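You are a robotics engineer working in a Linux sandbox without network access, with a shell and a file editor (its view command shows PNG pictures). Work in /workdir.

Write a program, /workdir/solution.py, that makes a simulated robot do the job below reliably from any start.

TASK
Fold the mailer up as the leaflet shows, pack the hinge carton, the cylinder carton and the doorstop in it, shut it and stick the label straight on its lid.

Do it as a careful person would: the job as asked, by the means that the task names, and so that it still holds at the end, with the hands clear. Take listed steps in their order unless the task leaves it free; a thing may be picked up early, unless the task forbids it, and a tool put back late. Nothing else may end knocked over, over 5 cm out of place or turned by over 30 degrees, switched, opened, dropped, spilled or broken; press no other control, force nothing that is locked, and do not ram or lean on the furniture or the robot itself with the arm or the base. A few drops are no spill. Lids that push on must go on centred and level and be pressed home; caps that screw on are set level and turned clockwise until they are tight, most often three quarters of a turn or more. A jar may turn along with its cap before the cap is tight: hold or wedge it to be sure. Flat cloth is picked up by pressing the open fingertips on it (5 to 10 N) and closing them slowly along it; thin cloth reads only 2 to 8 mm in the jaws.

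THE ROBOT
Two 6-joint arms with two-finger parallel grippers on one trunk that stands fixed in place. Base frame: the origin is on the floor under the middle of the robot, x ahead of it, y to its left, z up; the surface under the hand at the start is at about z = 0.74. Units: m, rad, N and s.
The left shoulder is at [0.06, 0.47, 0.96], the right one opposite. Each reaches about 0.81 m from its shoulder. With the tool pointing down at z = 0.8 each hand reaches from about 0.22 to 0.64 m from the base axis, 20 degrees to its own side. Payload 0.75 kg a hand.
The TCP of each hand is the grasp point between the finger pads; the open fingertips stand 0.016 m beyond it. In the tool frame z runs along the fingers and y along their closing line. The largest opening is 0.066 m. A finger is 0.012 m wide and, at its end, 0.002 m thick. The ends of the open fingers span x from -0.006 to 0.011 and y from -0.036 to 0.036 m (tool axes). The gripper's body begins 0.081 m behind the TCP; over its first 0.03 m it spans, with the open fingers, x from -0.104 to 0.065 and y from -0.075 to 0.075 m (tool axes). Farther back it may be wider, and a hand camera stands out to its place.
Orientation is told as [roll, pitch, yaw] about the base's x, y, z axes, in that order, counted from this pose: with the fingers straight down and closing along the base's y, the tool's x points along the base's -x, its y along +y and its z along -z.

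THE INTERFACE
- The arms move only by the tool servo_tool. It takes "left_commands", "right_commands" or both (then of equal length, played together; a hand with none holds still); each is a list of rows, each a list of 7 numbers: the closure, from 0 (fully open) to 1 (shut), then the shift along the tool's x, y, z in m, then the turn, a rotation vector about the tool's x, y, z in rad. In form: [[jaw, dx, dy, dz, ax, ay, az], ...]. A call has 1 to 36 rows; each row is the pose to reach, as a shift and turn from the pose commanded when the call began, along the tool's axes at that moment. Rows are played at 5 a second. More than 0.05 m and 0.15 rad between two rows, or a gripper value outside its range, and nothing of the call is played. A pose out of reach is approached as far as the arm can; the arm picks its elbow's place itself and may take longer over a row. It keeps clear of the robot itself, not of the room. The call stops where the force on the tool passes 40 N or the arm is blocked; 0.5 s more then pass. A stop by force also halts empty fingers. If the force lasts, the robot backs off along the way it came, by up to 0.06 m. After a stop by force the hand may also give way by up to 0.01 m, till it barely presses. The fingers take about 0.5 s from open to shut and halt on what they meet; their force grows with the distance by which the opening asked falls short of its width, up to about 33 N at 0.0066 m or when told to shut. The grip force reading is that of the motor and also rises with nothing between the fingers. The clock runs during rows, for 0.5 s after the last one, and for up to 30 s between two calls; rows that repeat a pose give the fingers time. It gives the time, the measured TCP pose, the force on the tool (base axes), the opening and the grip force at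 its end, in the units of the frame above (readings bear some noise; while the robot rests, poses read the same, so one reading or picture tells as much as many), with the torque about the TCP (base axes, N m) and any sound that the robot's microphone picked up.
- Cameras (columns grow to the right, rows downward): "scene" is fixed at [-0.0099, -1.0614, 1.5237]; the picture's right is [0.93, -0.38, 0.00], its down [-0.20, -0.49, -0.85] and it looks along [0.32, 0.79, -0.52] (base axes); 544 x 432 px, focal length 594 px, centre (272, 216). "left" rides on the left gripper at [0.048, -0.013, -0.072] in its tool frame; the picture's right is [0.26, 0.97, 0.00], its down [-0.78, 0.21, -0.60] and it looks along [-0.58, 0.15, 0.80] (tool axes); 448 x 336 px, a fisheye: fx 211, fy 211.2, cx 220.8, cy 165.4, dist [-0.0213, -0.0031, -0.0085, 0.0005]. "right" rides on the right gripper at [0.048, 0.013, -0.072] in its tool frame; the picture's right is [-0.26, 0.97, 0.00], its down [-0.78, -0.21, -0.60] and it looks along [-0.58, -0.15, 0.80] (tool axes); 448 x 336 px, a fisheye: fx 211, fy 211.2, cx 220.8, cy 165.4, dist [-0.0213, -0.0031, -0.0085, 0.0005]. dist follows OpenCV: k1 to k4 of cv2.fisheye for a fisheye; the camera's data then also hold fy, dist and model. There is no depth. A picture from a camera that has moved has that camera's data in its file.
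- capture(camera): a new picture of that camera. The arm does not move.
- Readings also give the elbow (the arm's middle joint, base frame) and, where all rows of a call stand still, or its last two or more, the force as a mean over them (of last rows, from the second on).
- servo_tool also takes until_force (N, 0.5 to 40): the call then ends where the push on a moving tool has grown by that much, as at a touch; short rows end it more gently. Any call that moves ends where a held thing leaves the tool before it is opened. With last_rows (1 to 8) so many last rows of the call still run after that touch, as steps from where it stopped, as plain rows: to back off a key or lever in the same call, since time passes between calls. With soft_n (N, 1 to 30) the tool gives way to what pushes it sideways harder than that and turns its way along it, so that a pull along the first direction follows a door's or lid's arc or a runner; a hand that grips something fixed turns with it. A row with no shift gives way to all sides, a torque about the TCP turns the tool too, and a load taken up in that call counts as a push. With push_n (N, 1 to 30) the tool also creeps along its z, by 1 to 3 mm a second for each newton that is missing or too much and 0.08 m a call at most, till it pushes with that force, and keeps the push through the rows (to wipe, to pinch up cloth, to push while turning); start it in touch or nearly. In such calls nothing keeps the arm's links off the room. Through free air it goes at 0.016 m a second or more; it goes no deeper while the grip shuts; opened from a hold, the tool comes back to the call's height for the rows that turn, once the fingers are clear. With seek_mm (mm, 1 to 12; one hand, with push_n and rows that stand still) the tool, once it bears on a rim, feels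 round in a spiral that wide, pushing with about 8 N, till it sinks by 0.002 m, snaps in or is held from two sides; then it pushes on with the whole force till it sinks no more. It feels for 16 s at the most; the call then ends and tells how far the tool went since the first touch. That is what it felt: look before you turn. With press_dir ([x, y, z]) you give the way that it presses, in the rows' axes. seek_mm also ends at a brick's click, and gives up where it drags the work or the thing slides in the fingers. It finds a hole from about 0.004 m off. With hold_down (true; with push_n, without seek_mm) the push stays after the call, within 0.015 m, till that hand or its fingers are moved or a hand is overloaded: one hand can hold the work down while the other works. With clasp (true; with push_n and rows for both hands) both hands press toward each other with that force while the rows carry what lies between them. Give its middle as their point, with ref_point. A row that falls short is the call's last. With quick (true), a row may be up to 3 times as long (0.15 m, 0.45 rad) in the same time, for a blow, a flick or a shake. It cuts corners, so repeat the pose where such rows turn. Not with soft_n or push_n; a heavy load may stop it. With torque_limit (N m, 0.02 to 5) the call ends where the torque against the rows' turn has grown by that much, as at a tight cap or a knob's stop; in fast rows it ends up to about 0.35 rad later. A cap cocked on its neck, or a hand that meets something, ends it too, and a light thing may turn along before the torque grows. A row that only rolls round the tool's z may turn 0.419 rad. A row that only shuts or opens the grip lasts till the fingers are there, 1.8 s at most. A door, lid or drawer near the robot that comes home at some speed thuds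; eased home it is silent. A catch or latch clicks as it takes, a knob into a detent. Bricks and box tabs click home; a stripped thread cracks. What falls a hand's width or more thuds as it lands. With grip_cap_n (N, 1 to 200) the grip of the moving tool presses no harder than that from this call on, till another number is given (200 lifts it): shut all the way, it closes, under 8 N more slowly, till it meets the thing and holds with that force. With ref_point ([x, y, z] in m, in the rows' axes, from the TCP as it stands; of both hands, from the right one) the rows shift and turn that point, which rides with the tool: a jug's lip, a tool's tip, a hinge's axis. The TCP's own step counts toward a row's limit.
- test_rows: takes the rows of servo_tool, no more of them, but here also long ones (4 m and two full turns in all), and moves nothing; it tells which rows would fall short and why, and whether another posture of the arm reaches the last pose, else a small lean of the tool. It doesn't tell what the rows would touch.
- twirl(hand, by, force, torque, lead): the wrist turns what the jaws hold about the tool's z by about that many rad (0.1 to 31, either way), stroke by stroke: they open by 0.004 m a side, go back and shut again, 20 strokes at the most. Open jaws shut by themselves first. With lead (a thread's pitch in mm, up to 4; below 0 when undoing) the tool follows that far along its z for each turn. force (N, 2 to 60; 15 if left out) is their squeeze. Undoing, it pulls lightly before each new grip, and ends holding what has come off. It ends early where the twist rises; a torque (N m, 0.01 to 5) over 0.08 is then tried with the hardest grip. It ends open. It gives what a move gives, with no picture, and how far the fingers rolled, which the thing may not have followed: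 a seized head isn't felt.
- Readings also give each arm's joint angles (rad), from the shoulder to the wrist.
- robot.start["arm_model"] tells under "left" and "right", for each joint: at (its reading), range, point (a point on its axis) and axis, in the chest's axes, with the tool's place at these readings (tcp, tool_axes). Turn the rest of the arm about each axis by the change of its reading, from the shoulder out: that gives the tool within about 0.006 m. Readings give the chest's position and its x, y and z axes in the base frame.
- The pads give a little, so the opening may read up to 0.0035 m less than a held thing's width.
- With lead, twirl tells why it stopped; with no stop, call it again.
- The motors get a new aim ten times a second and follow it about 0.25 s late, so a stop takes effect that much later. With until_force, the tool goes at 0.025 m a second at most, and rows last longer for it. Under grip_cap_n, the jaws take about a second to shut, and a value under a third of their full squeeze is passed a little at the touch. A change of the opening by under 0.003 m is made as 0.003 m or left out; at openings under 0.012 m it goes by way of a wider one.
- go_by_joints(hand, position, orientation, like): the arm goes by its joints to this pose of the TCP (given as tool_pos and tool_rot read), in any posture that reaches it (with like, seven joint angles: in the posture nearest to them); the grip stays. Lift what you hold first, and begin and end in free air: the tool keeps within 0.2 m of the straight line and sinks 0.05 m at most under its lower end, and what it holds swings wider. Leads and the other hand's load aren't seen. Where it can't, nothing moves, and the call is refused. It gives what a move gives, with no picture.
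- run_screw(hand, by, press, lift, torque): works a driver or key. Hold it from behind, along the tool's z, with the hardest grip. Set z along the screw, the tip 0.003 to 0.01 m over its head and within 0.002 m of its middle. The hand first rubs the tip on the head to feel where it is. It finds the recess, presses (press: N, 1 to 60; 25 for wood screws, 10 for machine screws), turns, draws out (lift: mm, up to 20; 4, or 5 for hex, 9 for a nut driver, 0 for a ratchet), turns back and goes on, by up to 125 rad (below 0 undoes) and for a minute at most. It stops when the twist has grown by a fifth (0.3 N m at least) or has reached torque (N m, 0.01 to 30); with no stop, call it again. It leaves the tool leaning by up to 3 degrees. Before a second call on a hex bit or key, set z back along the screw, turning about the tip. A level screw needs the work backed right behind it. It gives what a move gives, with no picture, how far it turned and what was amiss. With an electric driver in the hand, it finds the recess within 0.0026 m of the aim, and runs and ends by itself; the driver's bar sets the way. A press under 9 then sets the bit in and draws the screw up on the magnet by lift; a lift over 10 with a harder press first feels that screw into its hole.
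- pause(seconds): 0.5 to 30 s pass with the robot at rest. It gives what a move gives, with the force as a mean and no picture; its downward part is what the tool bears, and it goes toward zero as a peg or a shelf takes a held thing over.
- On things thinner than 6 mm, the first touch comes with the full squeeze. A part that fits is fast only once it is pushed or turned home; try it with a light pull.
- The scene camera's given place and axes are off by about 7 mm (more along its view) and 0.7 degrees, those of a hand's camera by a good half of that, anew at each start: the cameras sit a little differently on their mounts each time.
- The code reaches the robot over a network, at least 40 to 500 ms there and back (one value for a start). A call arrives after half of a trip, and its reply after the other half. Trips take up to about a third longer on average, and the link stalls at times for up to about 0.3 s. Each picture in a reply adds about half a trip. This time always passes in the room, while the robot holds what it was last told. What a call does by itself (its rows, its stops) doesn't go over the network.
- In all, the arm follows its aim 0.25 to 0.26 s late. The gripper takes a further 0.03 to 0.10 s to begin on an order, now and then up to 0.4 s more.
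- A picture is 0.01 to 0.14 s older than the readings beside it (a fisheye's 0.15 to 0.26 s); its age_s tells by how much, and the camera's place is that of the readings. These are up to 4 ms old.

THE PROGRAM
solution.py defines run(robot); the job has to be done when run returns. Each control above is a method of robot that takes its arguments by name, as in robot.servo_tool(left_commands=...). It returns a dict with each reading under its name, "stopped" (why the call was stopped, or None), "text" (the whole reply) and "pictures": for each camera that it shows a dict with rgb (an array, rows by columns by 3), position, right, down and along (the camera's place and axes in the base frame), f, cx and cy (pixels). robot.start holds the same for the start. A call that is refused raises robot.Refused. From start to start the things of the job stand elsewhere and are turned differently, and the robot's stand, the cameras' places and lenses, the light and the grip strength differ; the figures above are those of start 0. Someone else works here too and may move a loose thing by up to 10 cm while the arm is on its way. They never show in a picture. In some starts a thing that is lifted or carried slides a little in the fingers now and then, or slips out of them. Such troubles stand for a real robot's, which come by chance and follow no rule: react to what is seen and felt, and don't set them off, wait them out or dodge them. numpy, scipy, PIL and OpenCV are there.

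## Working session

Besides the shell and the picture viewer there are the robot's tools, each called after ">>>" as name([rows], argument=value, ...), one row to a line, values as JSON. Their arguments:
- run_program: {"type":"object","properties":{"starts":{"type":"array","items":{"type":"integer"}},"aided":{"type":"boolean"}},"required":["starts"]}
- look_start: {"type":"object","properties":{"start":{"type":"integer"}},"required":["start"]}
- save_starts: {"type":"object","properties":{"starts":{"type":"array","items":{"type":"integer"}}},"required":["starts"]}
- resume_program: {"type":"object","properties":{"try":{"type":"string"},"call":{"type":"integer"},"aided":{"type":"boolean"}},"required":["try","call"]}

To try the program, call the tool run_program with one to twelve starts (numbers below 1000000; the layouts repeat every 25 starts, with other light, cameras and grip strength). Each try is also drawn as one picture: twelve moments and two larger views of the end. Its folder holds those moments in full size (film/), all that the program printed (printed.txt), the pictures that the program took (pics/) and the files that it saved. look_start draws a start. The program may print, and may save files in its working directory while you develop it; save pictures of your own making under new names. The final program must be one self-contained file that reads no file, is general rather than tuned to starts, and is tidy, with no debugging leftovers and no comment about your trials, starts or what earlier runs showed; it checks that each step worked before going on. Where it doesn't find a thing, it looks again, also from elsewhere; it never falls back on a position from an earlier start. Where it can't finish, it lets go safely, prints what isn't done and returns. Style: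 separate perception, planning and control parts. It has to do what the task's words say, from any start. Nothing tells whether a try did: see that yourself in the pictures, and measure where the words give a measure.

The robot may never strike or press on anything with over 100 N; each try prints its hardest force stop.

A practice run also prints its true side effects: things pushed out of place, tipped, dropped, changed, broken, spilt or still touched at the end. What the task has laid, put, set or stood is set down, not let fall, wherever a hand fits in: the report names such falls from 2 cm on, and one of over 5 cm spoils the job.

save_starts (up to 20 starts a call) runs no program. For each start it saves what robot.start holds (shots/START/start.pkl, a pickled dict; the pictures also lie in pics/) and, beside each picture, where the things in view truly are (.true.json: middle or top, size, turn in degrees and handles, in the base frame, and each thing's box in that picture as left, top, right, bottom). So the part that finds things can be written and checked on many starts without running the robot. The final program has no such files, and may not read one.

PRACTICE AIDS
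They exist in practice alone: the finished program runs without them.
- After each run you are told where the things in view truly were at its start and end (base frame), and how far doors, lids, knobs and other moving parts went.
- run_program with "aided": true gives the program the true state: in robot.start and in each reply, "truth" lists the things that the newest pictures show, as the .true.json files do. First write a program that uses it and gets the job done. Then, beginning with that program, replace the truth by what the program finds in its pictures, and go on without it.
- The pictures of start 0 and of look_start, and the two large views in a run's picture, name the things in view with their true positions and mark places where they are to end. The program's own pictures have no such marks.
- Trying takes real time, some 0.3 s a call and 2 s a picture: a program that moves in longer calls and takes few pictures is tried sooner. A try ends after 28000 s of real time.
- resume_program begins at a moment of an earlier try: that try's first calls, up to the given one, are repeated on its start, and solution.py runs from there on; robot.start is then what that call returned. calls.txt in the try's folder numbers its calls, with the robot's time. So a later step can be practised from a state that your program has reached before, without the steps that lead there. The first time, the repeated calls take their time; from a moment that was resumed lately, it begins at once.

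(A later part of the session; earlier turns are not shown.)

```bash
cd /workdir; for d in runs/074_* runs/075_*; do awk -v d=${d#runs/} '/^== 7 /{p=1} /^== 8 /{p=0} p&&/clamp_walls:4[89][0-9]<roll_left_side:[0-9]* r /{sub(/.*at\[/,"at[");a=$0} p&&/\] clamp_walls/{match($0,/\[ *[0-9]+\. +-?[0-9]+\. +-?[0-9]+\.\] d\[[^]]*\] f=[0-9\/!]* b=[0-9\/!?]*/); b=substr($0,RSTART,RLENGTH)} p&&/ roll:4[56][0-9]/{n++; if(n==1){c=$0; sub(/.*at\[/,"at[",c)}} p&&/click/{k=n} END{if(a!="")print d,a,"|",b,"|",c,"| click after",k,"of",n}' $d/log.txt; done | sed 's/  */ /g'; echo; for d in runs/074_* runs/075_*; do awk -v d=${d#runs/} '/^== 8 /{p=1} /^== 9 /{p=0} p&&/ roll:4[56][0-9]/{n++; if(n==1){c=$0; sub(/.*at\[/,"at[",c)}} p&&/click/{k=n} p&&/\] roll_right_side/&&!b{b=$0; sub(/.*\] d\[/,"d[",b)} END{if(n)print d,b,"|",c,"| click after",k,"of",n}' $d/log.txt; done | sed 's/  */ /g'
```

```text
074_start1 at[ 3. -72. 60.] off[ 3. 6. 12.] o17.8 Fz13 | [364. 57. -3.] d[-1. -3. -1.] f=87 b=86 | at[-4. 84. 23.] off[ 3. -2. 3.] o36.6 Fz6 | click after 3 of 4
074_start17 at[ 1. -73. 59.] off[ 1. 5. 12.] o17.4 Fz13 | [351. 70. -5.] d[ 3. -1. -0.] f=87 b=85 | at[-5. 85. 24.] off[ 0. -0. 0.] o34.4 Fz-2 | click after 3 of 4
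074_start18 at[ 1. -75. 58.] off[1. 4. 9.] o17.8 Fz11 | [378. -8. -1.] d[-1. 2. -0.] f=87 b=89 | at[-4. 85. 26.] off[ 3. -2. 6.] o35.0 Fz7 | click after 3 of 4
074_start2 at[ 0. -74. 58.] off[ 0. 4. 11.] o18.7 Fz12 | [378. 51. -4.] d[ 4. -4. -0.] f=88 b=88 | at[-3. 84. 25.] off[ 4. -2. 5.] o34.5 Fz5 | click after 3 of 4
074_start23 at[ 4. -75. 60.] off[ 4. 4. 13.] o19.0 Fz5 | [408. 90. 3.] d[ 2. -3. -1.] f=87 b=88 | at[-4. 86. 24.] off[ 3. -1. 4.] o34.4 Fz6 | click after 3 of 4
074_start4 at[ 2. -73. 59.] off[ 2. 6. 13.] o20.0 Fz5 | [413. 84. 4.] d[-3. -2. -0.] f=88 b=86 | at[-6. 83. 24.] off[ 1. -4. 4.] o34.8 Fz5 | click after 3 of 4
074_start9 at[ 2. -75. 60.] off[ 3. 4. 11.] o17.8 Fz12 | [374. -7. -2.] d[ 3. -5. -0.] f=87 b=88 | at[-5. 84. 26.] off[ 2. -2. 6.] o36.2 Fz7 | click after 3 of 4
075_start103 at[ 2. -75. 59.] off[ 3. 4. 10.] o18.5 Fz12 | [376. -9. -3.] d[ 3. -1. -1.] f=87 b=85 | at[-4. 85. 25.] off[ 3. -1. 5.] o34.3 Fz5 | click after 3 of 4
075_start105 at[ 0. -72. 59.] off[ 0. 7. 11.] o19.0 Fz10 | [375. 26. -1.] d[-1. 3. 0.] f=87 b=88 | at[-4. 84. 25.] off[ 3. -3. 5.] o36.3 Fz7 | click after 3 of 4
075_start106 at[ 2. -74. 58.] off[ 3. 4. 10.] o17.8 Fz10 | [383. -7. -2.] d[ 8. -2. 0.] f=89 b=88 | at[-6. 85. 23.] off[ 1. -2. 3.] o36.0 Fz5 | click after 3 of 4
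075_start107 at[ 2. -74. 59.] off[ 2. 5. 12.] o19.0 Fz10 | [402. 41. -3.] d[1. 4. 0.] f=87 b=88 | at[-4. 84. 26.] off[ 3. -2. 6.] o34.4 Fz6 | click after 3 of 4
075_start108 at[ 2. -75. 58.] off[2. 4. 9.] o18.2 Fz12 | [385. -8. -2.] d[-3. 2. 0.] f=87 b=86 | at[-5. 85. 26.] off[-0. -0. -0.] o34.7 Fz1 | click after 3 of 4
075_start114 at[ 1. -74. 60.] off[ 1. 5. 14.] o19.1 Fz11 | [371. 93. 1.] d[ 2. -1. 0.] f=89 b=85 | at[-5. 86. 23.] off[ 2. -1. 3.] o34.3 Fz6 | click after 2 of 3
075_start115 at[ 2. -74. 59.] off[ 2. 5. 11.] o18.6 Fz10 | [379. 2. -2.] d[ 1. 0. -0.] f=88 b=86 | at[-4. 84. 25.] off[ 3. -3. 5.] o36.2 Fz5 | click after 3 of 4
075_start116 at[ 5. -75. 60.] off[ 5. 4. 12.] o17.7 Fz12 | [381. 13. -1.] d[ 1. -2. -1.] f=89 b=82/80 | at[-4. 85. 27.] off[ 3. -2. 7.] o36.0 Fz9 | click after of 11
075_start124 at[ 4. -76. 59.] off[ 4. 3. 12.] o18.4 Fz12 | [402. 7. 4.] d[2. 0. 1.] f=88 b=81 | at[-5. 86. 24.] off[-0. 0. -0.] o34.4 Fz0 | click after of 12

074_start1 d[-4. -4. 0.] lid=-4/-1 RfE=88 RbE=89? | at[ -4. -85. 25.] off[3. 1. 5.] o36.3 Fz5 | click after 3 of 4
074_start17 d[ 3. -1. -0.] Lw=-0/-3 RfE=84? RbE=86? | at[ -7. -84. 25.] off[0. 3. 5.] o34.9 Fz7 | click after 3 of 4
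074_start18 d[-2. 4. -0.] lid=-3 RfE=88 RbE=88? | at[ -5. -85. 23.] off[0. 0. 0.] o35.4 Fz0 | click after 4 of 5
074_start2 d[ 1. -4. -0.] lid=-3/-0 RfE=88/86 RbE=90? | at[ -3. -85. 26.] off[4. 2. 6.] o34.9 Fz8 | click after 3 of 4
074_start23 d[ 1. -2. -1.] lid=-4/-1 RfE=87 RbE=88? | at[ -4. -84. 23.] off[0. 0. 0.] o34.9 Fz0 | click after 4 of 5
074_start4 d[-3. -0. 0.] lid=-4/-1 Lw=-0 RfE=89? RbE=89? | at[ -5. -85. 24.] off[0. 0. 0.] o34.4 Fz-0 | click after 4 of 5
074_start9 d[ 3. -4. -0.] lid=-4/-0 RfE=88? RbE=89? | at[ -3. -86. 24.] off[0. 0. 0.] o35.9 Fz-1 | click after 4 of 5
075_start103 d[ 3. -2. -0.] lid=-4/-0 RfE=88? RbE=88? | at[ -4. -85. 24.] off[3. 2. 4.] o36.7 Fz6 | click after 3 of 4
075_start105 d[-2. 3. 1.] lid=-3 RfE=88? RbE=87? | at[ -2. -86. 25.] off[5. 1. 5.] o36.8 Fz10 | click after 3 of 4
075_start106 d[ 8. -2. 0.] lid=-3/-0 RfE=87? RbE=85? | at[ -5. -85. 24.] off[3. 2. 4.] o34.7 Fz6 | click after 5 of 6
075_start107 d[0. 4. 0.] lid=-3 RfE=87? RbE=89? | at[ -1. -78. 67.] off[0. 0. 0.] o46.9 Fz1 | click after of 1
075_start108 d[-3. 4. 0.] lid=-3/-0 RfE=88? RbE=87? | at[ -5. -84. 24.] off[2. 3. 4.] o35.6 Fz5 | click after 3 of 4
075_start114 d[ 2. -0. 1.] lid=-3/-0 RfE=88? RbE=87? | at[ -6. -84. 24.] off[1. 2. 4.] o34.5 Fz6 | click after 2 of 3
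075_start115 d[-1. 1. 0.] lid=-3/-1 RfE=89/86 RbE=88? | at[ -5. -84. 26.] off[2. 2. 6.] o35.1 Fz6 | click after 3 of 4
```

```bash
cd /workdir; wc -l src/*.py dev/*.py; cat solution.py; ls runs | tail -15
```

```text
   379 src/a_geometry.py
   585 src/b_perception.py
   251 src/c_control.py
   651 src/d_planning.py
   709 src/e_job.py
    27 dev/cam.py
    66 dev/check.py
    43 dev/dry.py
    35 dev/errfit.py
    17 dev/fits.py
    63 dev/flatfit.py
   118 dev/harness.py
   129 dev/job.py
    31 dev/kin0.py
    14 dev/labfind.py
    15 dev/labs.py
    30 dev/layouts.py
     7 dev/mosaic.py
    14 dev/obs.py
    24 dev/refit.py
    12 dev/sel.py
    14 dev/sites.py
    73 dev/steps.py
     9 dev/sub.py
     8 dev/surveys.py
    12 dev/things.py
  3336 total
import sys; sys.path.insert(0,'/workdir/dev')
from job import *
def run(robot): go(robot,tries=3)
074_start23
074_start4
074_start9
075_start103
075_start105
075_start106
075_start107
075_start108
075_start111
075_start112
075_start114
075_start115
075_start116
075_start119
075_start124
```

```bash
cd /workdir; cat src/e_job.py
```

```text
# ======================================================================================
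# The job
# ======================================================================================

class Worker:
    """What the robot knows of the bench, and the moves of its hands over it."""

    def __init__(self, robot):
        self.rig = Rig(robot)
        self.things = [Thing("hinge carton", (85, 52, 18), "blue"), Thing("cylinder carton", (75, 42, 20), "yellow"),
                       Thing("doorstop", (38, 38, 20), "red", taper=0.7)]
        self.label = Thing("label", (80, 62, 0), "white", level=0.075)
        self.fixed, self.locked = [], set()

    @property
    def estimator(self):
        return self.rig.estimator

    @property
    def mailer(self):
        return self.estimator.mailer

    def loose(self, but=None):
        """The things that lie on the table."""
        return [thing for thing in self.things if thing is not but and thing.place is not None and thing.level == 0]

    def placed(self, hand, hold):
        """A hold laid out for the left hand in the mailer's frame, for either hand in the base frame."""
        return hold.sided(hand).moved(self.mailer.base)

    def obstacles(self, hand, but=None, loaded=False):
        other = self.rig.arms[OTHER[hand]]
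        return Obstacles([self.mailer.cloud(), arm_cloud(self.estimator, other.hand, other.q, other.opening),
                          *self.fixed, *map(thing_cloud, self.loose(but))], loaded)

    def travel(self, hand, goal, load=None):
        """Take a hand through free air to a hold in the base frame."""
        arm, end = self.rig.arms[hand], self.estimator.joints_for(hand, goal)
        if end is None:
            raise Setback(f"the {hand} arm cannot reach {np.round(goal.p, 3)}")
        obstacles = self.obstacles(hand, load, load is not None)
        openings = arm.opening, arm.opening if load else goal.opening
        for margin in (0.022, 0.012, 0.005):
            route = find_route(self.estimator, hand, arm.q, end, openings, obstacles, margin)
            if route:
                return self.check(self.rig.follow(hand, route, goal.opening, carrying=load is not None))
        raise Setback(f"the {hand} hand finds no free way to {np.round(goal.p, 3)}")

    def goto(self, hand, hold):
        self.travel(hand, self.placed(hand, hold))

    def move(self, hand, holds, speed=0.14, newtons=0, **options):
        """Take a hand straight through holds in the base frame, bearing down with a force if one is given."""
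        if newtons:
            holds, options["touching"] = [self.rig.pressing(hand, hold, newtons) for hold in holds], True
        self.check(self.rig.move({hand: holds}, speed, **options))

    def stroke(self, hand, holds, speed=0.14, newtons=0, **options):
        self.move(hand, [self.placed(hand, hold) for hold in holds], speed, newtons, **options)

    @staticmethod
    def check(stop):
        if stop:
            raise Dropped(stop) if SLIPPED in stop else Setback(stop)

    def easiest(self, hand, ways):
        """The first of some ways through holds that the arm takes with ease, else the least awkward one."""
        return max(ways, key=lambda way: min(slack(self.estimator, hand, [self.placed(hand, hold) for hold in way]), 0.5))

    def rise(self, hand, by=0.07):
        self.move(hand, [self.rig.aim(hand).shifted(EZ * by)])

    def let_go(self):
        """After a setback: open whatever grips, and back both hands out of the work."""
        for hand in HANDS:
            hold = self.rig.tip(hand)
            hold = hold.opened(min(hold.opening + 0.016, MAX_OPENING))
            if self.obstacles(hand).clearance(hold) < 0.025:
                self.rig.grip(hand, closure(hold.opening), grip_cap_n=200)
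                for way in ([hold.backed(0.05), hold.backed(0.06).shifted(EZ * 0.04)], [hold.shifted(EZ * 0.06)]):
                    if self.rig.joint_path(hand, way):
                        self.rig.move({hand: way}, 0.06)
                        break

    def lock(self, angles):
        """Take note that some creases can no longer move."""
        self.estimator.expect(angles, 1)
        self.locked |= set(angles)

    def observe(self, views):
        """Fit the mailer to views, searching for it if need be. Return whether it was found."""
        before = self.estimator.x, self.estimator.P
        for reach in (0, 0.02, 0.06):
            self.estimator.x, self.estimator.P = before[0].copy(), before[1].copy()
            if reach:
                self.estimator.search(views, reach, reach * 5)
            if np.mean([self.estimator.observe(view) for view in views]) > (0.65 if reach else 0.5):
                return True
        self.estimator.x, self.estimator.P = before
        return False

    def see(self, hand, slide=0.004):
        """Align a hand with the mailer by its own camera. Tell if the mailer has moved since the hand set out."""
        before = self.mailer.base
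        self.estimator.loosen(slide, slide * 5, dict.fromkeys(self.unlocked(), 2))
        self.observe([self.rig.look(hand)])
        shift, spin = before.gap(self.mailer.base)
        if shift > 0.02 or spin > 8 * DEG:
            raise Setback("the mailer has moved")

    def unlocked(self):
        """The creases that have been folded, or bear weight, and may still give."""
        return [name for name in HINGES if name not in self.locked
                and abs(self.mailer.degrees("back" if name == "lid" else name)) > 3]

    def stand_by(self, hand, holds=VIEWPOINTS):
        """Go to the first of some holds that the hand can get to."""
        for hold in holds:
            goal = self.placed(hand, hold)
            if slack(self.estimator, hand, [goal]) > 0.1 and self.obstacles(hand).clearance(goal) > 0.02:
                with contextlib.suppress(Setback):
                    return self.travel(hand, goal)

    def view_from(self, hand, holds=VIEWPOINTS):
        self.stand_by(hand, holds)
        self.rig.wait()
        return self.rig.look(hand)

    def inspect(self, doubtful, viewpoints=VIEWPOINTS):
        """Look the mailer over with both hands. `doubtful` lists the angles that some creases may have."""
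        doubtful = {name: angles for name, angles in doubtful.items() if name not in self.locked}
        before = self.estimator.x, self.estimator.P
        for k in range(3):
            self.estimator.x, self.estimator.P = before[0].copy(), before[1].copy()
            views = [self.view_from(hand, viewpoints[k:] + VIEWPOINTS) for hand in HANDS]
            if self.estimator.refit(views, doubtful, self.unlocked(), 0.012 + 0.025 * k) > 0.6 - 0.07 * k:
                return views
        raise Setback("the mailer is not to be made out")


class Job(Worker):
    """The steps of the work. Each is checked by eye, and tried again if it has not worked."""

    TRIES, SLIPS = 4, 12        # goes at each step; slips from the hand that do not count as one
    SLOTS = {"hinge carton": 38, "cylinder carton": -43, "doorstop": -6}

    def __init__(self, robot):
        super().__init__(robot)
        self.done, self.tries, self.slips = set(), collections.Counter(), 0
        self.sites = self.table = None

    def steps(self):
        """Each step's name, and a function that has one go at it and tells whether it has worked."""
        steps = {"find everything": self.survey}
        for wall in ("back", "front"):
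            steps[f"fold the {wall} wall"] = functools.partial(self.fold_wall, wall)
        for hand in HANDS:
            for wall in ("front", "back"):
                steps[f"fold the {hand} {wall} ear"] = functools.partial(self.fold_ear, hand, wall)
        steps["roll the left side"], steps["roll the right side"] = self.roll_left_side, self.roll_right_side
        for thing in self.things:
            steps[f"pack the {thing.name}"] = functools.partial(self.pack, thing)
        for hand in HANDS:
            steps[f"fold the {hand} wing"] = functools.partial(self.fold_wing, hand)
        return {**steps, "fold the tuck flap": self.fold_tuck, "shut the lid": self.shut_lid,
                "stick the label on": self.stick_label}

    def undone(self):
        return [name for name in self.steps() if name not in self.done]

    def work(self):
        """Have a go at the first step that is not done, till all are, or one has been tried too often."""
        while self.undone() and self.tries[self.undone()[0]] < self.TRIES:
            self.attempt(self.undone()[0])

    def attempt(self, name):
        try:
            if self.steps()[name](self.tries[name]):
                self.done.add(name)
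        except Setback as setback:
            print(f"Setback, trying to {name}: {setback}.")
            self.let_go()
            if isinstance(setback, Dropped) and self.slips < self.SLIPS:
                self.slips += 1
                return
        self.tries[name] += 1

    @contextlib.contextmanager
    def changing(self, outcome, doubtful=None, viewpoints=VIEWPOINTS):
        """Round a piece of handling that should bring creases to the angles in `outcome`: afterwards,
        also after a setback, the hands come away and look at what has become of the mailer."""
        before = {name: self.mailer.degrees(name) for name in outcome}
        try:
            yield
        except Setback as setback:
            print(f"Setback: {setback}.")
            self.let_go()
        self.estimator.expect(outcome, 6)
        spans = {name: sorted((before[name], outcome[name])) for name in outcome}
        self.inspect({**{name: np.arange(low - 10, high + 15, 5) for name, (low, high) in spans.items()},
                      **(doubtful or {})}, viewpoints)

    # ---- finding things ----

    def survey(self, attempt):
        """Find the blank, calibrate the arms on it, then find everything else."""
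        self.rig.reset_calibration()
        rig, estimator = self.rig, self.estimator
        views = [rig.view(name, data) for name, data in rig.robot.start["pictures"].items() if not attempt]
        for hold in LOOKOUTS:
            hold = hold.shifted(EY * 0.06 * (0, 1, -1, 0)[attempt]).moved(on_table(0, 0, 0))
            self.check(rig.move({hand: [hold.sided(hand)] for hand in HANDS}, rest=2))
            views += [rig.look(hand) for hand in HANDS]
        place, _ = match_blank(views, np.arange(-60, 61, 5) * DEG, within((0.32, 0), 0.32))
        estimator.expect_place(place, 0.03, 0.1)
        frame = on_table(np.clip(place[0], 0.33, 0.37), np.clip(place[1], -0.05, 0.05), place[2] * 0.3)
        close, shares = [], []
        for k, hold in enumerate(CALIBRATION):
            self.check(rig.move({hand: [hold.sided(hand).moved(frame)] for hand in HANDS}, rest=2))
            for hand in HANDS:
                close.append(rig.look(hand))
                shares.append((estimator.observe_flat if k < 2 else estimator.observe)(close[-1]))
        if sorted(shares)[attempt] < 0.55:
            return False
        for hand in HANDS:
            estimator.fit_fingers([view for view in close if view.name == hand])
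        estimator.fix_calibration()
        views += close
        for view in views:
            estimator.place(view)
        for thing in self.things:
            thing.find(views, lambda x, y: (x > 0.15) & (x < 0.8) & (y > -0.1) & (y < 0.7))
        self.label.find(views, lambda x, y: (x > 0.2) & (x < 0.75) & (y > -0.65) & (y < -0.08))
        if any(thing.place is None for thing in self.things + [self.label]):
            return False
        self.label.place[2] = wrap(self.label.place[2], np.pi)
        self.fixed = [leaflet_cloud(find_leaflet(views)[0]), feeder_cloud(self.label.place)]
        self.table, self.sites = TableTop(views), Sites(estimator, STEPS, self.fixed)
        return True

    def relocate(self, thing, views):
        """Find a thing on the table: where it was, near there, or anywhere. Tell whether it has stayed put."""
        before, thing.level = thing.place, 0.0
        if thing.fit(views, before) > 0.6 or thing.find(views, within(before, 0.14)) > 0.55:
            return np.linalg.norm(thing.place[:2] - before[:2]) < 0.015 and abs(wrap(thing.place[2] - before[2], np.pi)) < 0.2
        for hold in LOOKOUTS + SEARCHES:
            self.travel("left", hold.moved(on_table(0, 0, 0)))
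            self.rig.wait()
            views = views + [self.rig.look("left")]
            if thing.find(views, lambda x, y: (x > 0.15) & (np.abs(y) < 0.75)) > 0.55:
                return False
        raise Setback(f"the {thing.name} is nowhere to be seen")

    # ---- moving things ----

    def pick(self, thing):
        """Take a thing off the table with the left hand. Return the grasp, and its pitch if it suits the box."""
        for _ in range(5):
            obstacles = Obstacles([*self.fixed, *map(thing_cloud, self.loose(thing)), self.mailer.cloud()])
            choice = choose_grasp(self.estimator, thing, obstacles)
            if choice is None:
                raise Setback(f"the {thing.name} is out of reach")
            grasp, before = choice[0], thing.pose
            self.travel("left", grasp.moved(before).shifted(EZ * 0.07))
            self.rig.wait()
            if not self.relocate(thing, [self.rig.look("left")]):
                continue
            there = min((grasp.moved(thing.pose @ Pose(R=turn(EZ * half))) for half in (0, np.pi)),
                        key=lambda hold: hold.gap(self.rig.tip("left"))[1])
            self.move("left", [there.shifted(EZ * 0.028)])
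            self.rig.settle("left", there.shifted(EZ * 0.028))
            self.move("left", [there], 0.06, rest=1)
            if abs(self.rig.grip("left", SHUT, grip_cap_n=10) - thing.size[1] + 0.002) < 0.005:
                self.move("left", [there.opened(0).shifted(EZ * 0.035)], 0.08, carrying=True)
                return choice
            self.move("left", [there, there.shifted(EZ * 0.07)], grip_cap_n=200)
        raise Setback(f"the {thing.name} is not to be gripped")

    def put(self, thing, hold, above):
        """Carry the thing in hand to a hold, coming down from a height, and set it down there."""
        hold = hold.opened(0)
        try:
            self.travel("left", hold.shifted(EZ * above), thing)
            self.move("left", [hold.shifted(EZ * 0.022)], 0.1, carrying=True)
        except Setback:
            thing.place = np.r_[self.rig.tip("left").p[:2], thing.place[2]]
            raise
        self.rig.settle("left", hold.shifted(EZ * 0.022))
        self.move("left", [hold], 0.04, touching=True, rest=1)
        hold = hold.opened(min(thing.size[1] + 0.007, MAX_OPENING))
        self.move("left", [hold.shifted(EZ * 0.002)], 0.5, rest=2, grip_cap_n=200)
        self.move("left", [hold.shifted(EZ * 0.03), hold.shifted(EZ * max(above, 0.06))], 0.1)

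    def park(self, thing, grasp, course):
        """Set the thing in hand down where it is out of the way, and easy to pick up for packing."""
        others = cKDTree(np.vstack([*self.fixed, *map(thing_cloud, self.loose(thing))]))
< truncated lines 299-402 >
...(hand, work.clear, grip_cap_n=200, rest=2)
            self.estimator.expect({ear: 5}, 8)
            self.see(hand, 0.003)
        if self.mailer.degrees(ear) < 3:
            raise Setback(f"the {ear} does not come off the table")

    def fold_wall(self, wall, attempt):
        work = self.prepare(wall)
        hand, ear = work.hand, f"{work.hand} {wall} ear"
        self.stand_by(hand)
        self.hold_down(OTHER[hand], work.holder, 13)
        self.goto(hand, work.approach[0])
        self.see(hand)
        with self.changing({wall: 62, ear: -5}, {ear: range(-30, 41, 5), **({"lid": range(-20, 11, 5)} if wall == "back" else {})}):
            self.prise(work, ear)
            scoop = work.scoop_under(self.mailer.degrees(ear))
            self.goto(hand, scoop[0])
            self.stroke(hand, scoop[1:2])
            self.rig.settle(hand, self.placed(hand, scoop[1]))
            self.stroke(hand, scoop[2:], 0.03, touching=True)
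            self.stroke(hand, work.lift, 0.04, rest=2)
            self.stroke(hand, work.fold, 0.05, spin=0.4, touching=True)
            self.stroke(hand, work.ease, 0.05, spin=0.4)
            self.stroke(hand, work.leave, 0.08)
            self.estimator.expect({wall: 62}, 6)
            self.rise(OTHER[hand])
        return self.mailer.degrees(wall) > 45

    def fold_ear(self, hand, wall, attempt):
        ear = f"{hand} {wall} ear"
        work = self.prepare(ear)
        self.stand_by(hand)
        self.hold_down(OTHER[hand], work.holder, 12)
        self.see(hand, 0.003)
        angle = self.mailer.degrees(wall) - (4 if wall == "front" else 8)
        there, back = work.stroke(angle, 168 + 3 * attempt)
        self.goto(hand, there[0])
        with self.changing({ear: 83}):
            self.stroke(hand, there[1:], 0.07)
            self.stroke(hand, back, 0.12)
            self.estimator.expect({ear: 83}, 6)
            self.rise(OTHER[hand])
        return self.mailer.degrees(ear) > 80 - 2 * attempt

    def pinch_front(self, hand):
        """Take the front wall from above and stand it up."""
        way = front_take(-61.5 - 63 * np.cos(self.mailer.angle["front"]))
        self.goto(hand, way[0])
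        self.see(hand)
        self.stroke(hand, way[1:2])
        self.stroke(hand, way[2:], 0.06)
        if not 0.0006 < self.rig.grip(hand, SHUT, grip_cap_n=20) < 0.006:
            raise Setback("the front wall is not between the fingers")
        self.estimator.expect({"front": 88}, 2)

    def roll(self, hand):
        """Stand a side up, roll it over the ears and work its tabs into their slots. Tell whether they clicked."""
        side = SIDE_FOLD
        self.rig.heard = ""
        self.stroke(hand, side.stand, 0.07)
        self.stroke(hand, side.roll, 0.045, touching=True, grip_cap_n=200)
        self.stroke(hand, side.squeeze, 0.03, touching=True, rest=3)
        for hold in side.rock:
            if "click" not in self.rig.heard:
                self.stroke(hand, [hold], spin=0.15, touching=True, rest=2)
        self.stroke(hand, side.squeeze[1:] + side.leave)
        return "click" in self.rig.heard

    def crease_left_side(self):
        """The right hand lifts the front wall, for the left one to get under the side and bend it up."""
        side, front = SIDE_FOLD, self.mailer.degrees("front")
        self.stand_by("left")
        with self.changing({"left outer": 37}, {"front": range(40, 76, 5)}):
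            self.pinch_front("right")
            self.goto("left", side.first_scoop[0])
            self.see("left")
            self.stroke("right", [front_hold(z=84)])
            self.stroke("left", side.first_scoop[1:], 0.06)
            self.stroke("right", [front_hold()], 0.05, 3)
            self.stroke("left", side.crease, 0.08)
            self.stroke("left", side.back_off, 0.1)
            self.stroke("right", front_leave(-80), 0.1, grip_cap_n=200)
            self.estimator.expect({"front": max(front, 64), "left outer": 37}, 8)

    def clamp_walls(self, clamp):
        """The right hand lies across its two ears, which keeps both walls upright. Tell whether they stay so."""
        self.goto("right", clamp[0])
        self.pinch_front("left")
        self.stroke("left", [front_hold()], 0.03, 2)
        self.stroke("right", clamp[1:2])
        self.stroke("right", clamp[2:], 0.03, 7, rest=2)
        self.stroke("left", front_leave(-64), 0.1, grip_cap_n=200)
        self.estimator.expect({"front": 86, "back": 90, "left outer": 32}, 6)
        view = self.view_from("left", VIEWPOINTS[1:])
        self.estimator.refit([view], {"front": range(60, 96, 5), "back": range(45, 96, 5)}, self.unlocked(), 0.004)
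        return min(self.mailer.degrees("front"), self.mailer.degrees("back")) > 79

    def roll_left_side(self, attempt):
        self.prepare("left side")
        self.inspect({"left outer": range(0, 56, 5), **dict.fromkeys(EARS, range(45, 106, 5))})
        sunk = {f"fold the {ear}" for ear in EARS if self.mailer.degrees(ear) < 78 - 2 * attempt}
        self.done -= sunk
        if not sunk and self.mailer.degrees("left outer") < 22:
            self.crease_left_side()
        if sunk or self.mailer.degrees("left outer") < 22:
            return False
        side, clamp = SIDE_FOLD, SIDE_FOLD.clamping(self.mailer.degrees("back") - 4)
        with self.changing({}, {"front": range(50, 96, 5), "back": range(40, 96, 5), "left outer": range(20, 96, 5)}):
            if self.clamp_walls(clamp):
                self.goto("left", side.low_scoop[0])
                self.stroke("left", side.low_scoop[1:], 0.06)
                if self.roll("left"):
                    self.lock({"front": 90, "back": 90, **rolled_side("left")})
            self.stroke("right", [clamp[-1].shifted(EZ * 0.03), clamp[-1].shifted(EZ * 0.07 + EY * 0.05)])
        return "left outer" in self.locked

    def roll_right_side(self, attempt):
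        work, side = self.prepare("right side"), SIDE_FOLD
        self.stand_by("right")
        self.pinch_wall(work.pinch)
        self.see("right")
        self.goto("right", side.high_scoop[0])
        self.stroke("left", work.tilt, spin=0.3, touching=True)
        self.stroke("right", side.high_scoop[1:], 0.08)
        self.stroke("left", work.tilt[-2::-1], spin=0.25, touching=True)
        self.stroke("left", [work.pinch], 0.03, 3)
        clicked = self.roll("right")
        if clicked:
            self.lock(rolled_side("right"))
        self.release_wall()
        self.inspect({})
        return clicked

    # ---- packing ----

    def pack(self, thing, attempt):
        course = self.sites.course("box", self.mailer.place)
        self.prepare("box")
        self.travel("right", LOOKOUTS[0].sided("right").moved(on_table(0, 0, 0)))
        if thing.round:
            self.goto("left", in_box(-6, 90))
            self.see("left")
            self.stroke("left", [in_box(-6, 30)])
            self.stroke("left", [in_box(-6, 8)], 0.06)
            self.stroke("left", [in_box(-6, 8, 52)], 0.04, rest=2)
            self.stroke("left", [in_box(-6, 10, 42), in_box(-6, 100, 42)])
        grasp, pitch = self.pick(thing)
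        if pitch is None:
            self.park(thing, grasp, course)
            grasp, pitch = self.pick(thing)
        self.estimator.loosen(0.004, 0.02)
        slot = in_box(self.SLOTS[thing.name], 4 + CARD / MM, 0, pitch or 8)
        self.move("left", [self.rig.aim("left").shifted(EZ * 0.05)], carrying=True)
        self.put(thing, self.placed("left", slot), 0.095)
        thing.level, thing.place = CARD, np.r_[self.placed("left", slot).p[:2], self.mailer.place[2]]
        view = self.view_from("left", [in_box(0, 130, 66).shifted(-EX * 0.01)])
        return thing.fit([view], thing.place) > 0.4

    # ---- shutting the lid ----

    def pinch_lid(self, hand):
        """Hold the upright lid by its top. Return a function that lets go of it."""
        way = self.easiest(hand, TOP_PINCHES)
        self.goto(hand, way[0])
        self.see(hand)
        self.stroke(hand, way[1:])
        self.rig.settle(hand, self.placed(hand, way[-1]))
        if not 0.0006 < self.rig.grip(hand, SHUT, grip_cap_n=200) < 0.006:
            raise Setback("the lid is not between the fingers")
        self.estimator.expect({"lid": 0, "tuck": 0}, 2)
        return functools.partial(self.stroke, hand, [hold.opened(0.04) for hold in way[::-1]], 0.2)

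    def fold_wing(self, hand, attempt):
        wing = f"{hand} wing"
        self.prepare("box")
        self.stand_by(hand)
        release = self.pinch_lid(OTHER[hand])
        self.see(hand)
        there, back = wing_sweep(174 + 3 * attempt)
        self.goto(hand, there[0])
        with self.changing({wing: 85}):
            self.stroke(hand, there[1:], 0.07)
            self.stroke(hand, back, 0.12)
            self.estimator.expect({wing: 85}, 6)
            release()
        return self.mailer.degrees(wing) > 80 - 2 * attempt

    def fold_tuck(self, attempt):
        release = self.pinch_lid("left")
        self.goto("right", TUCK_TAKE[0])
        self.see("right")
        with self.changing({"lid": 27, "tuck": 42}, viewpoints=[TUCK_VIEW]):
            self.stroke("right", TUCK_TAKE[1:], 0.06)
            self.rig.settle("right", self.placed("right", TUCK_TAKE[-1]))
            if not 0.0006 < self.rig.grip("right", SHUT) < 0.006:
                raise Setback("the tuck flap is not between the fingers")
            release()
            self.goto("left", at((-10, 200, 190), leaning(-70, 35, -90), 0))
            self.stroke("right", TUCK_FOLD, 0.06, spin=0.45, touching=True, rest=1)
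            self.stroke("right", TUCK_LEAVE[:1], rest=1)
            self.stroke("right", TUCK_LEAVE[1:], 0.08)
        return self.mailer.degrees("tuck") > 28

    def shut_lid(self, attempt):
        behind, backstop = self.easiest("left", BACKSTOPS)
        self.goto("left", behind)
        self.stroke("left", [backstop], 0.04, touching=True, rest=1)
        self.see("right", 0.003)
        fold, shut = lid_cradle(self.mailer.degrees("lid"), 45)
        self.goto("right", fold[0])
        with self.changing({"lid": 91, "tuck": 89}):
            self.stroke("right", fold[1:] + shut[:2], 0.04, touching=True)
            self.stroke("right", shut[2:], 0.03, 6, rest=2)
            self.stroke("right", [shut[2].backed(0.06)], 0.06)
            self.estimator.expect(SHUT_LID, 2)
            self.stroke("left", [behind, behind.backed(0.06)], 0.06)
        if self.mailer.degrees("lid") > 84:
            self.lock(SHUT_LID)
        return "lid" in self.locked

    # ---- the label ----

    def take_label(self, grip):
        """Pinch the label's free end and peel it off the feeder."""
        label = self.label
        under, pinch, peel = grip.take(label.level / MM)
        self.travel("right", under[0].shifted(EZ * 0.06 - EX * 0.02).moved(on_table(*label.place)))
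        self.rig.wait()
        if label.fit([self.rig.look("right")], label.place) < 0.5:
            self.travel("right", LOOKOUTS[0].sided("right").moved(on_table(0, 0, 0)))
            self.rig.wait()
            if label.find([self.rig.look("right")], within(label.place, 0.14)) < 0.5:
                raise Setback("the label is not on the feeder")
            label.place[2] = wrap(label.place[2], np.pi)
            self.travel("right", under[0].shifted(EZ * 0.06 - EX * 0.02).moved(on_table(*label.place)))
        feeder = on_table(*label.place)
        self.move("right", [under[0].shifted(-EX * 0.012).moved(feeder)], 0.08)
        self.move("right", [hold.moved(feeder) for hold in under], 0.04, rest=1)
        self.move("right", [hold.moved(feeder) for hold in pinch], 0.03, rest=3)
        self.move("right", [hold.moved(feeder) for hold in peel], 0.04)

    def label_slip(self, grip):
        """How the label sits in the pinch, as the change of the hand's pose that makes up for it."""
        base = self.mailer.base
        showings = [holds for holds in grip.showings()
                    if min(slack(self.estimator, hand, [hold.moved(base)]) for hand, hold in zip(HANDS[::-1], holds)) > 0.1]
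        for shown, viewpoint in showings[:3]:
            self.travel("right", shown.moved(base), self.label)
            view = self.view_from("left", [viewpoint])
            place, share = self.label.match([view], self.rig.tip("right") @ grip.in_hand(), np.zeros(3))
            self.stand_by("left", VIEWPOINTS[1:])
            if share > 0.6:
                return grip.in_hand() @ in_plane(*place).inverse() @ grip.in_hand().inverse()
        raise Setback("the label is not in the hand")

    def lay_label(self, grip):
        """Lay the label on the lid, far end first; the left hand keeps the mailer in place as the right one leaves."""
        over, down = grip.lay(LID_LEVEL)
        slip = self.label_slip(grip)
        self.travel("right", over.shifted(EZ * 0.03).moved(self.mailer.base @ LABEL_SPOT), self.label)
        self.see("right")
        spot = self.mailer.base @ LABEL_SPOT

        def fitted(holds):
            return [Hold(spot @ hold @ slip, hold.opening) for hold in holds]

        self.move("right", fitted([over]), 0.06)
        self.rig.settle("right", fitted([over])[0])
        self.move("right", fitted(down), 0.03, touching=True, rest=1)
        above, near, bearing = self.easiest("left", LID_HOLDS)
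        self.goto("left", above)
        self.stroke("left", [near])
        self.stroke("left", [bearing], 0.03, 10)
        self.move("right", fitted(grip.leave(LID_LEVEL)), 0.03)
        self.rise("left", 0.05)

    def find_label_on_lid(self):
        """The label's place in the mailer's frame, or None if it is not on the lid."""
        views = self.inspect({})
        place, share = self.label.match(views, self.mailer.base.shifted(EZ * LID_LEVEL * MM), np.r_[LABEL_SPOT.p[:2], 0])
        return place if share > 0.5 else None

    def stick_label(self, attempt):
        if not attempt or self.find_label_on_lid() is None:
            grip = choose_label_grip(self.estimator, self.label, self.mailer.base)
            self.stand_by("left", VIEWPOINTS[2:])
            self.take_label(grip)
            self.lay_label(grip)
        place = self.find_label_on_lid()
        if place is None:
            return False
        self.stand_by("left", VIEWPOINTS[1:])
        spot = self.mailer.base @ in_plane(*place)
        self.travel("right", DABS[0].shifted(EZ * 0.03).moved(spot))
        for dab in DABS:
            dab = dab.moved(spot)
            self.move("right", [dab.shifted(EZ * 0.012)], 0.1)
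            self.move("right", [dab], 0.04, 5)
            self.move("right", [dab.shifted(EZ * 0.012)], 0.06)
        place = self.find_label_on_lid()
        return place is not None and abs(place[2]) < 8 * DEG


def run(robot):
    job = Job(robot)
    job.work()
    undone = job.undone()
    print(f"Not done: {', '.join(undone)}." if undone else "The mailer is folded, packed, shut and labelled.")
```

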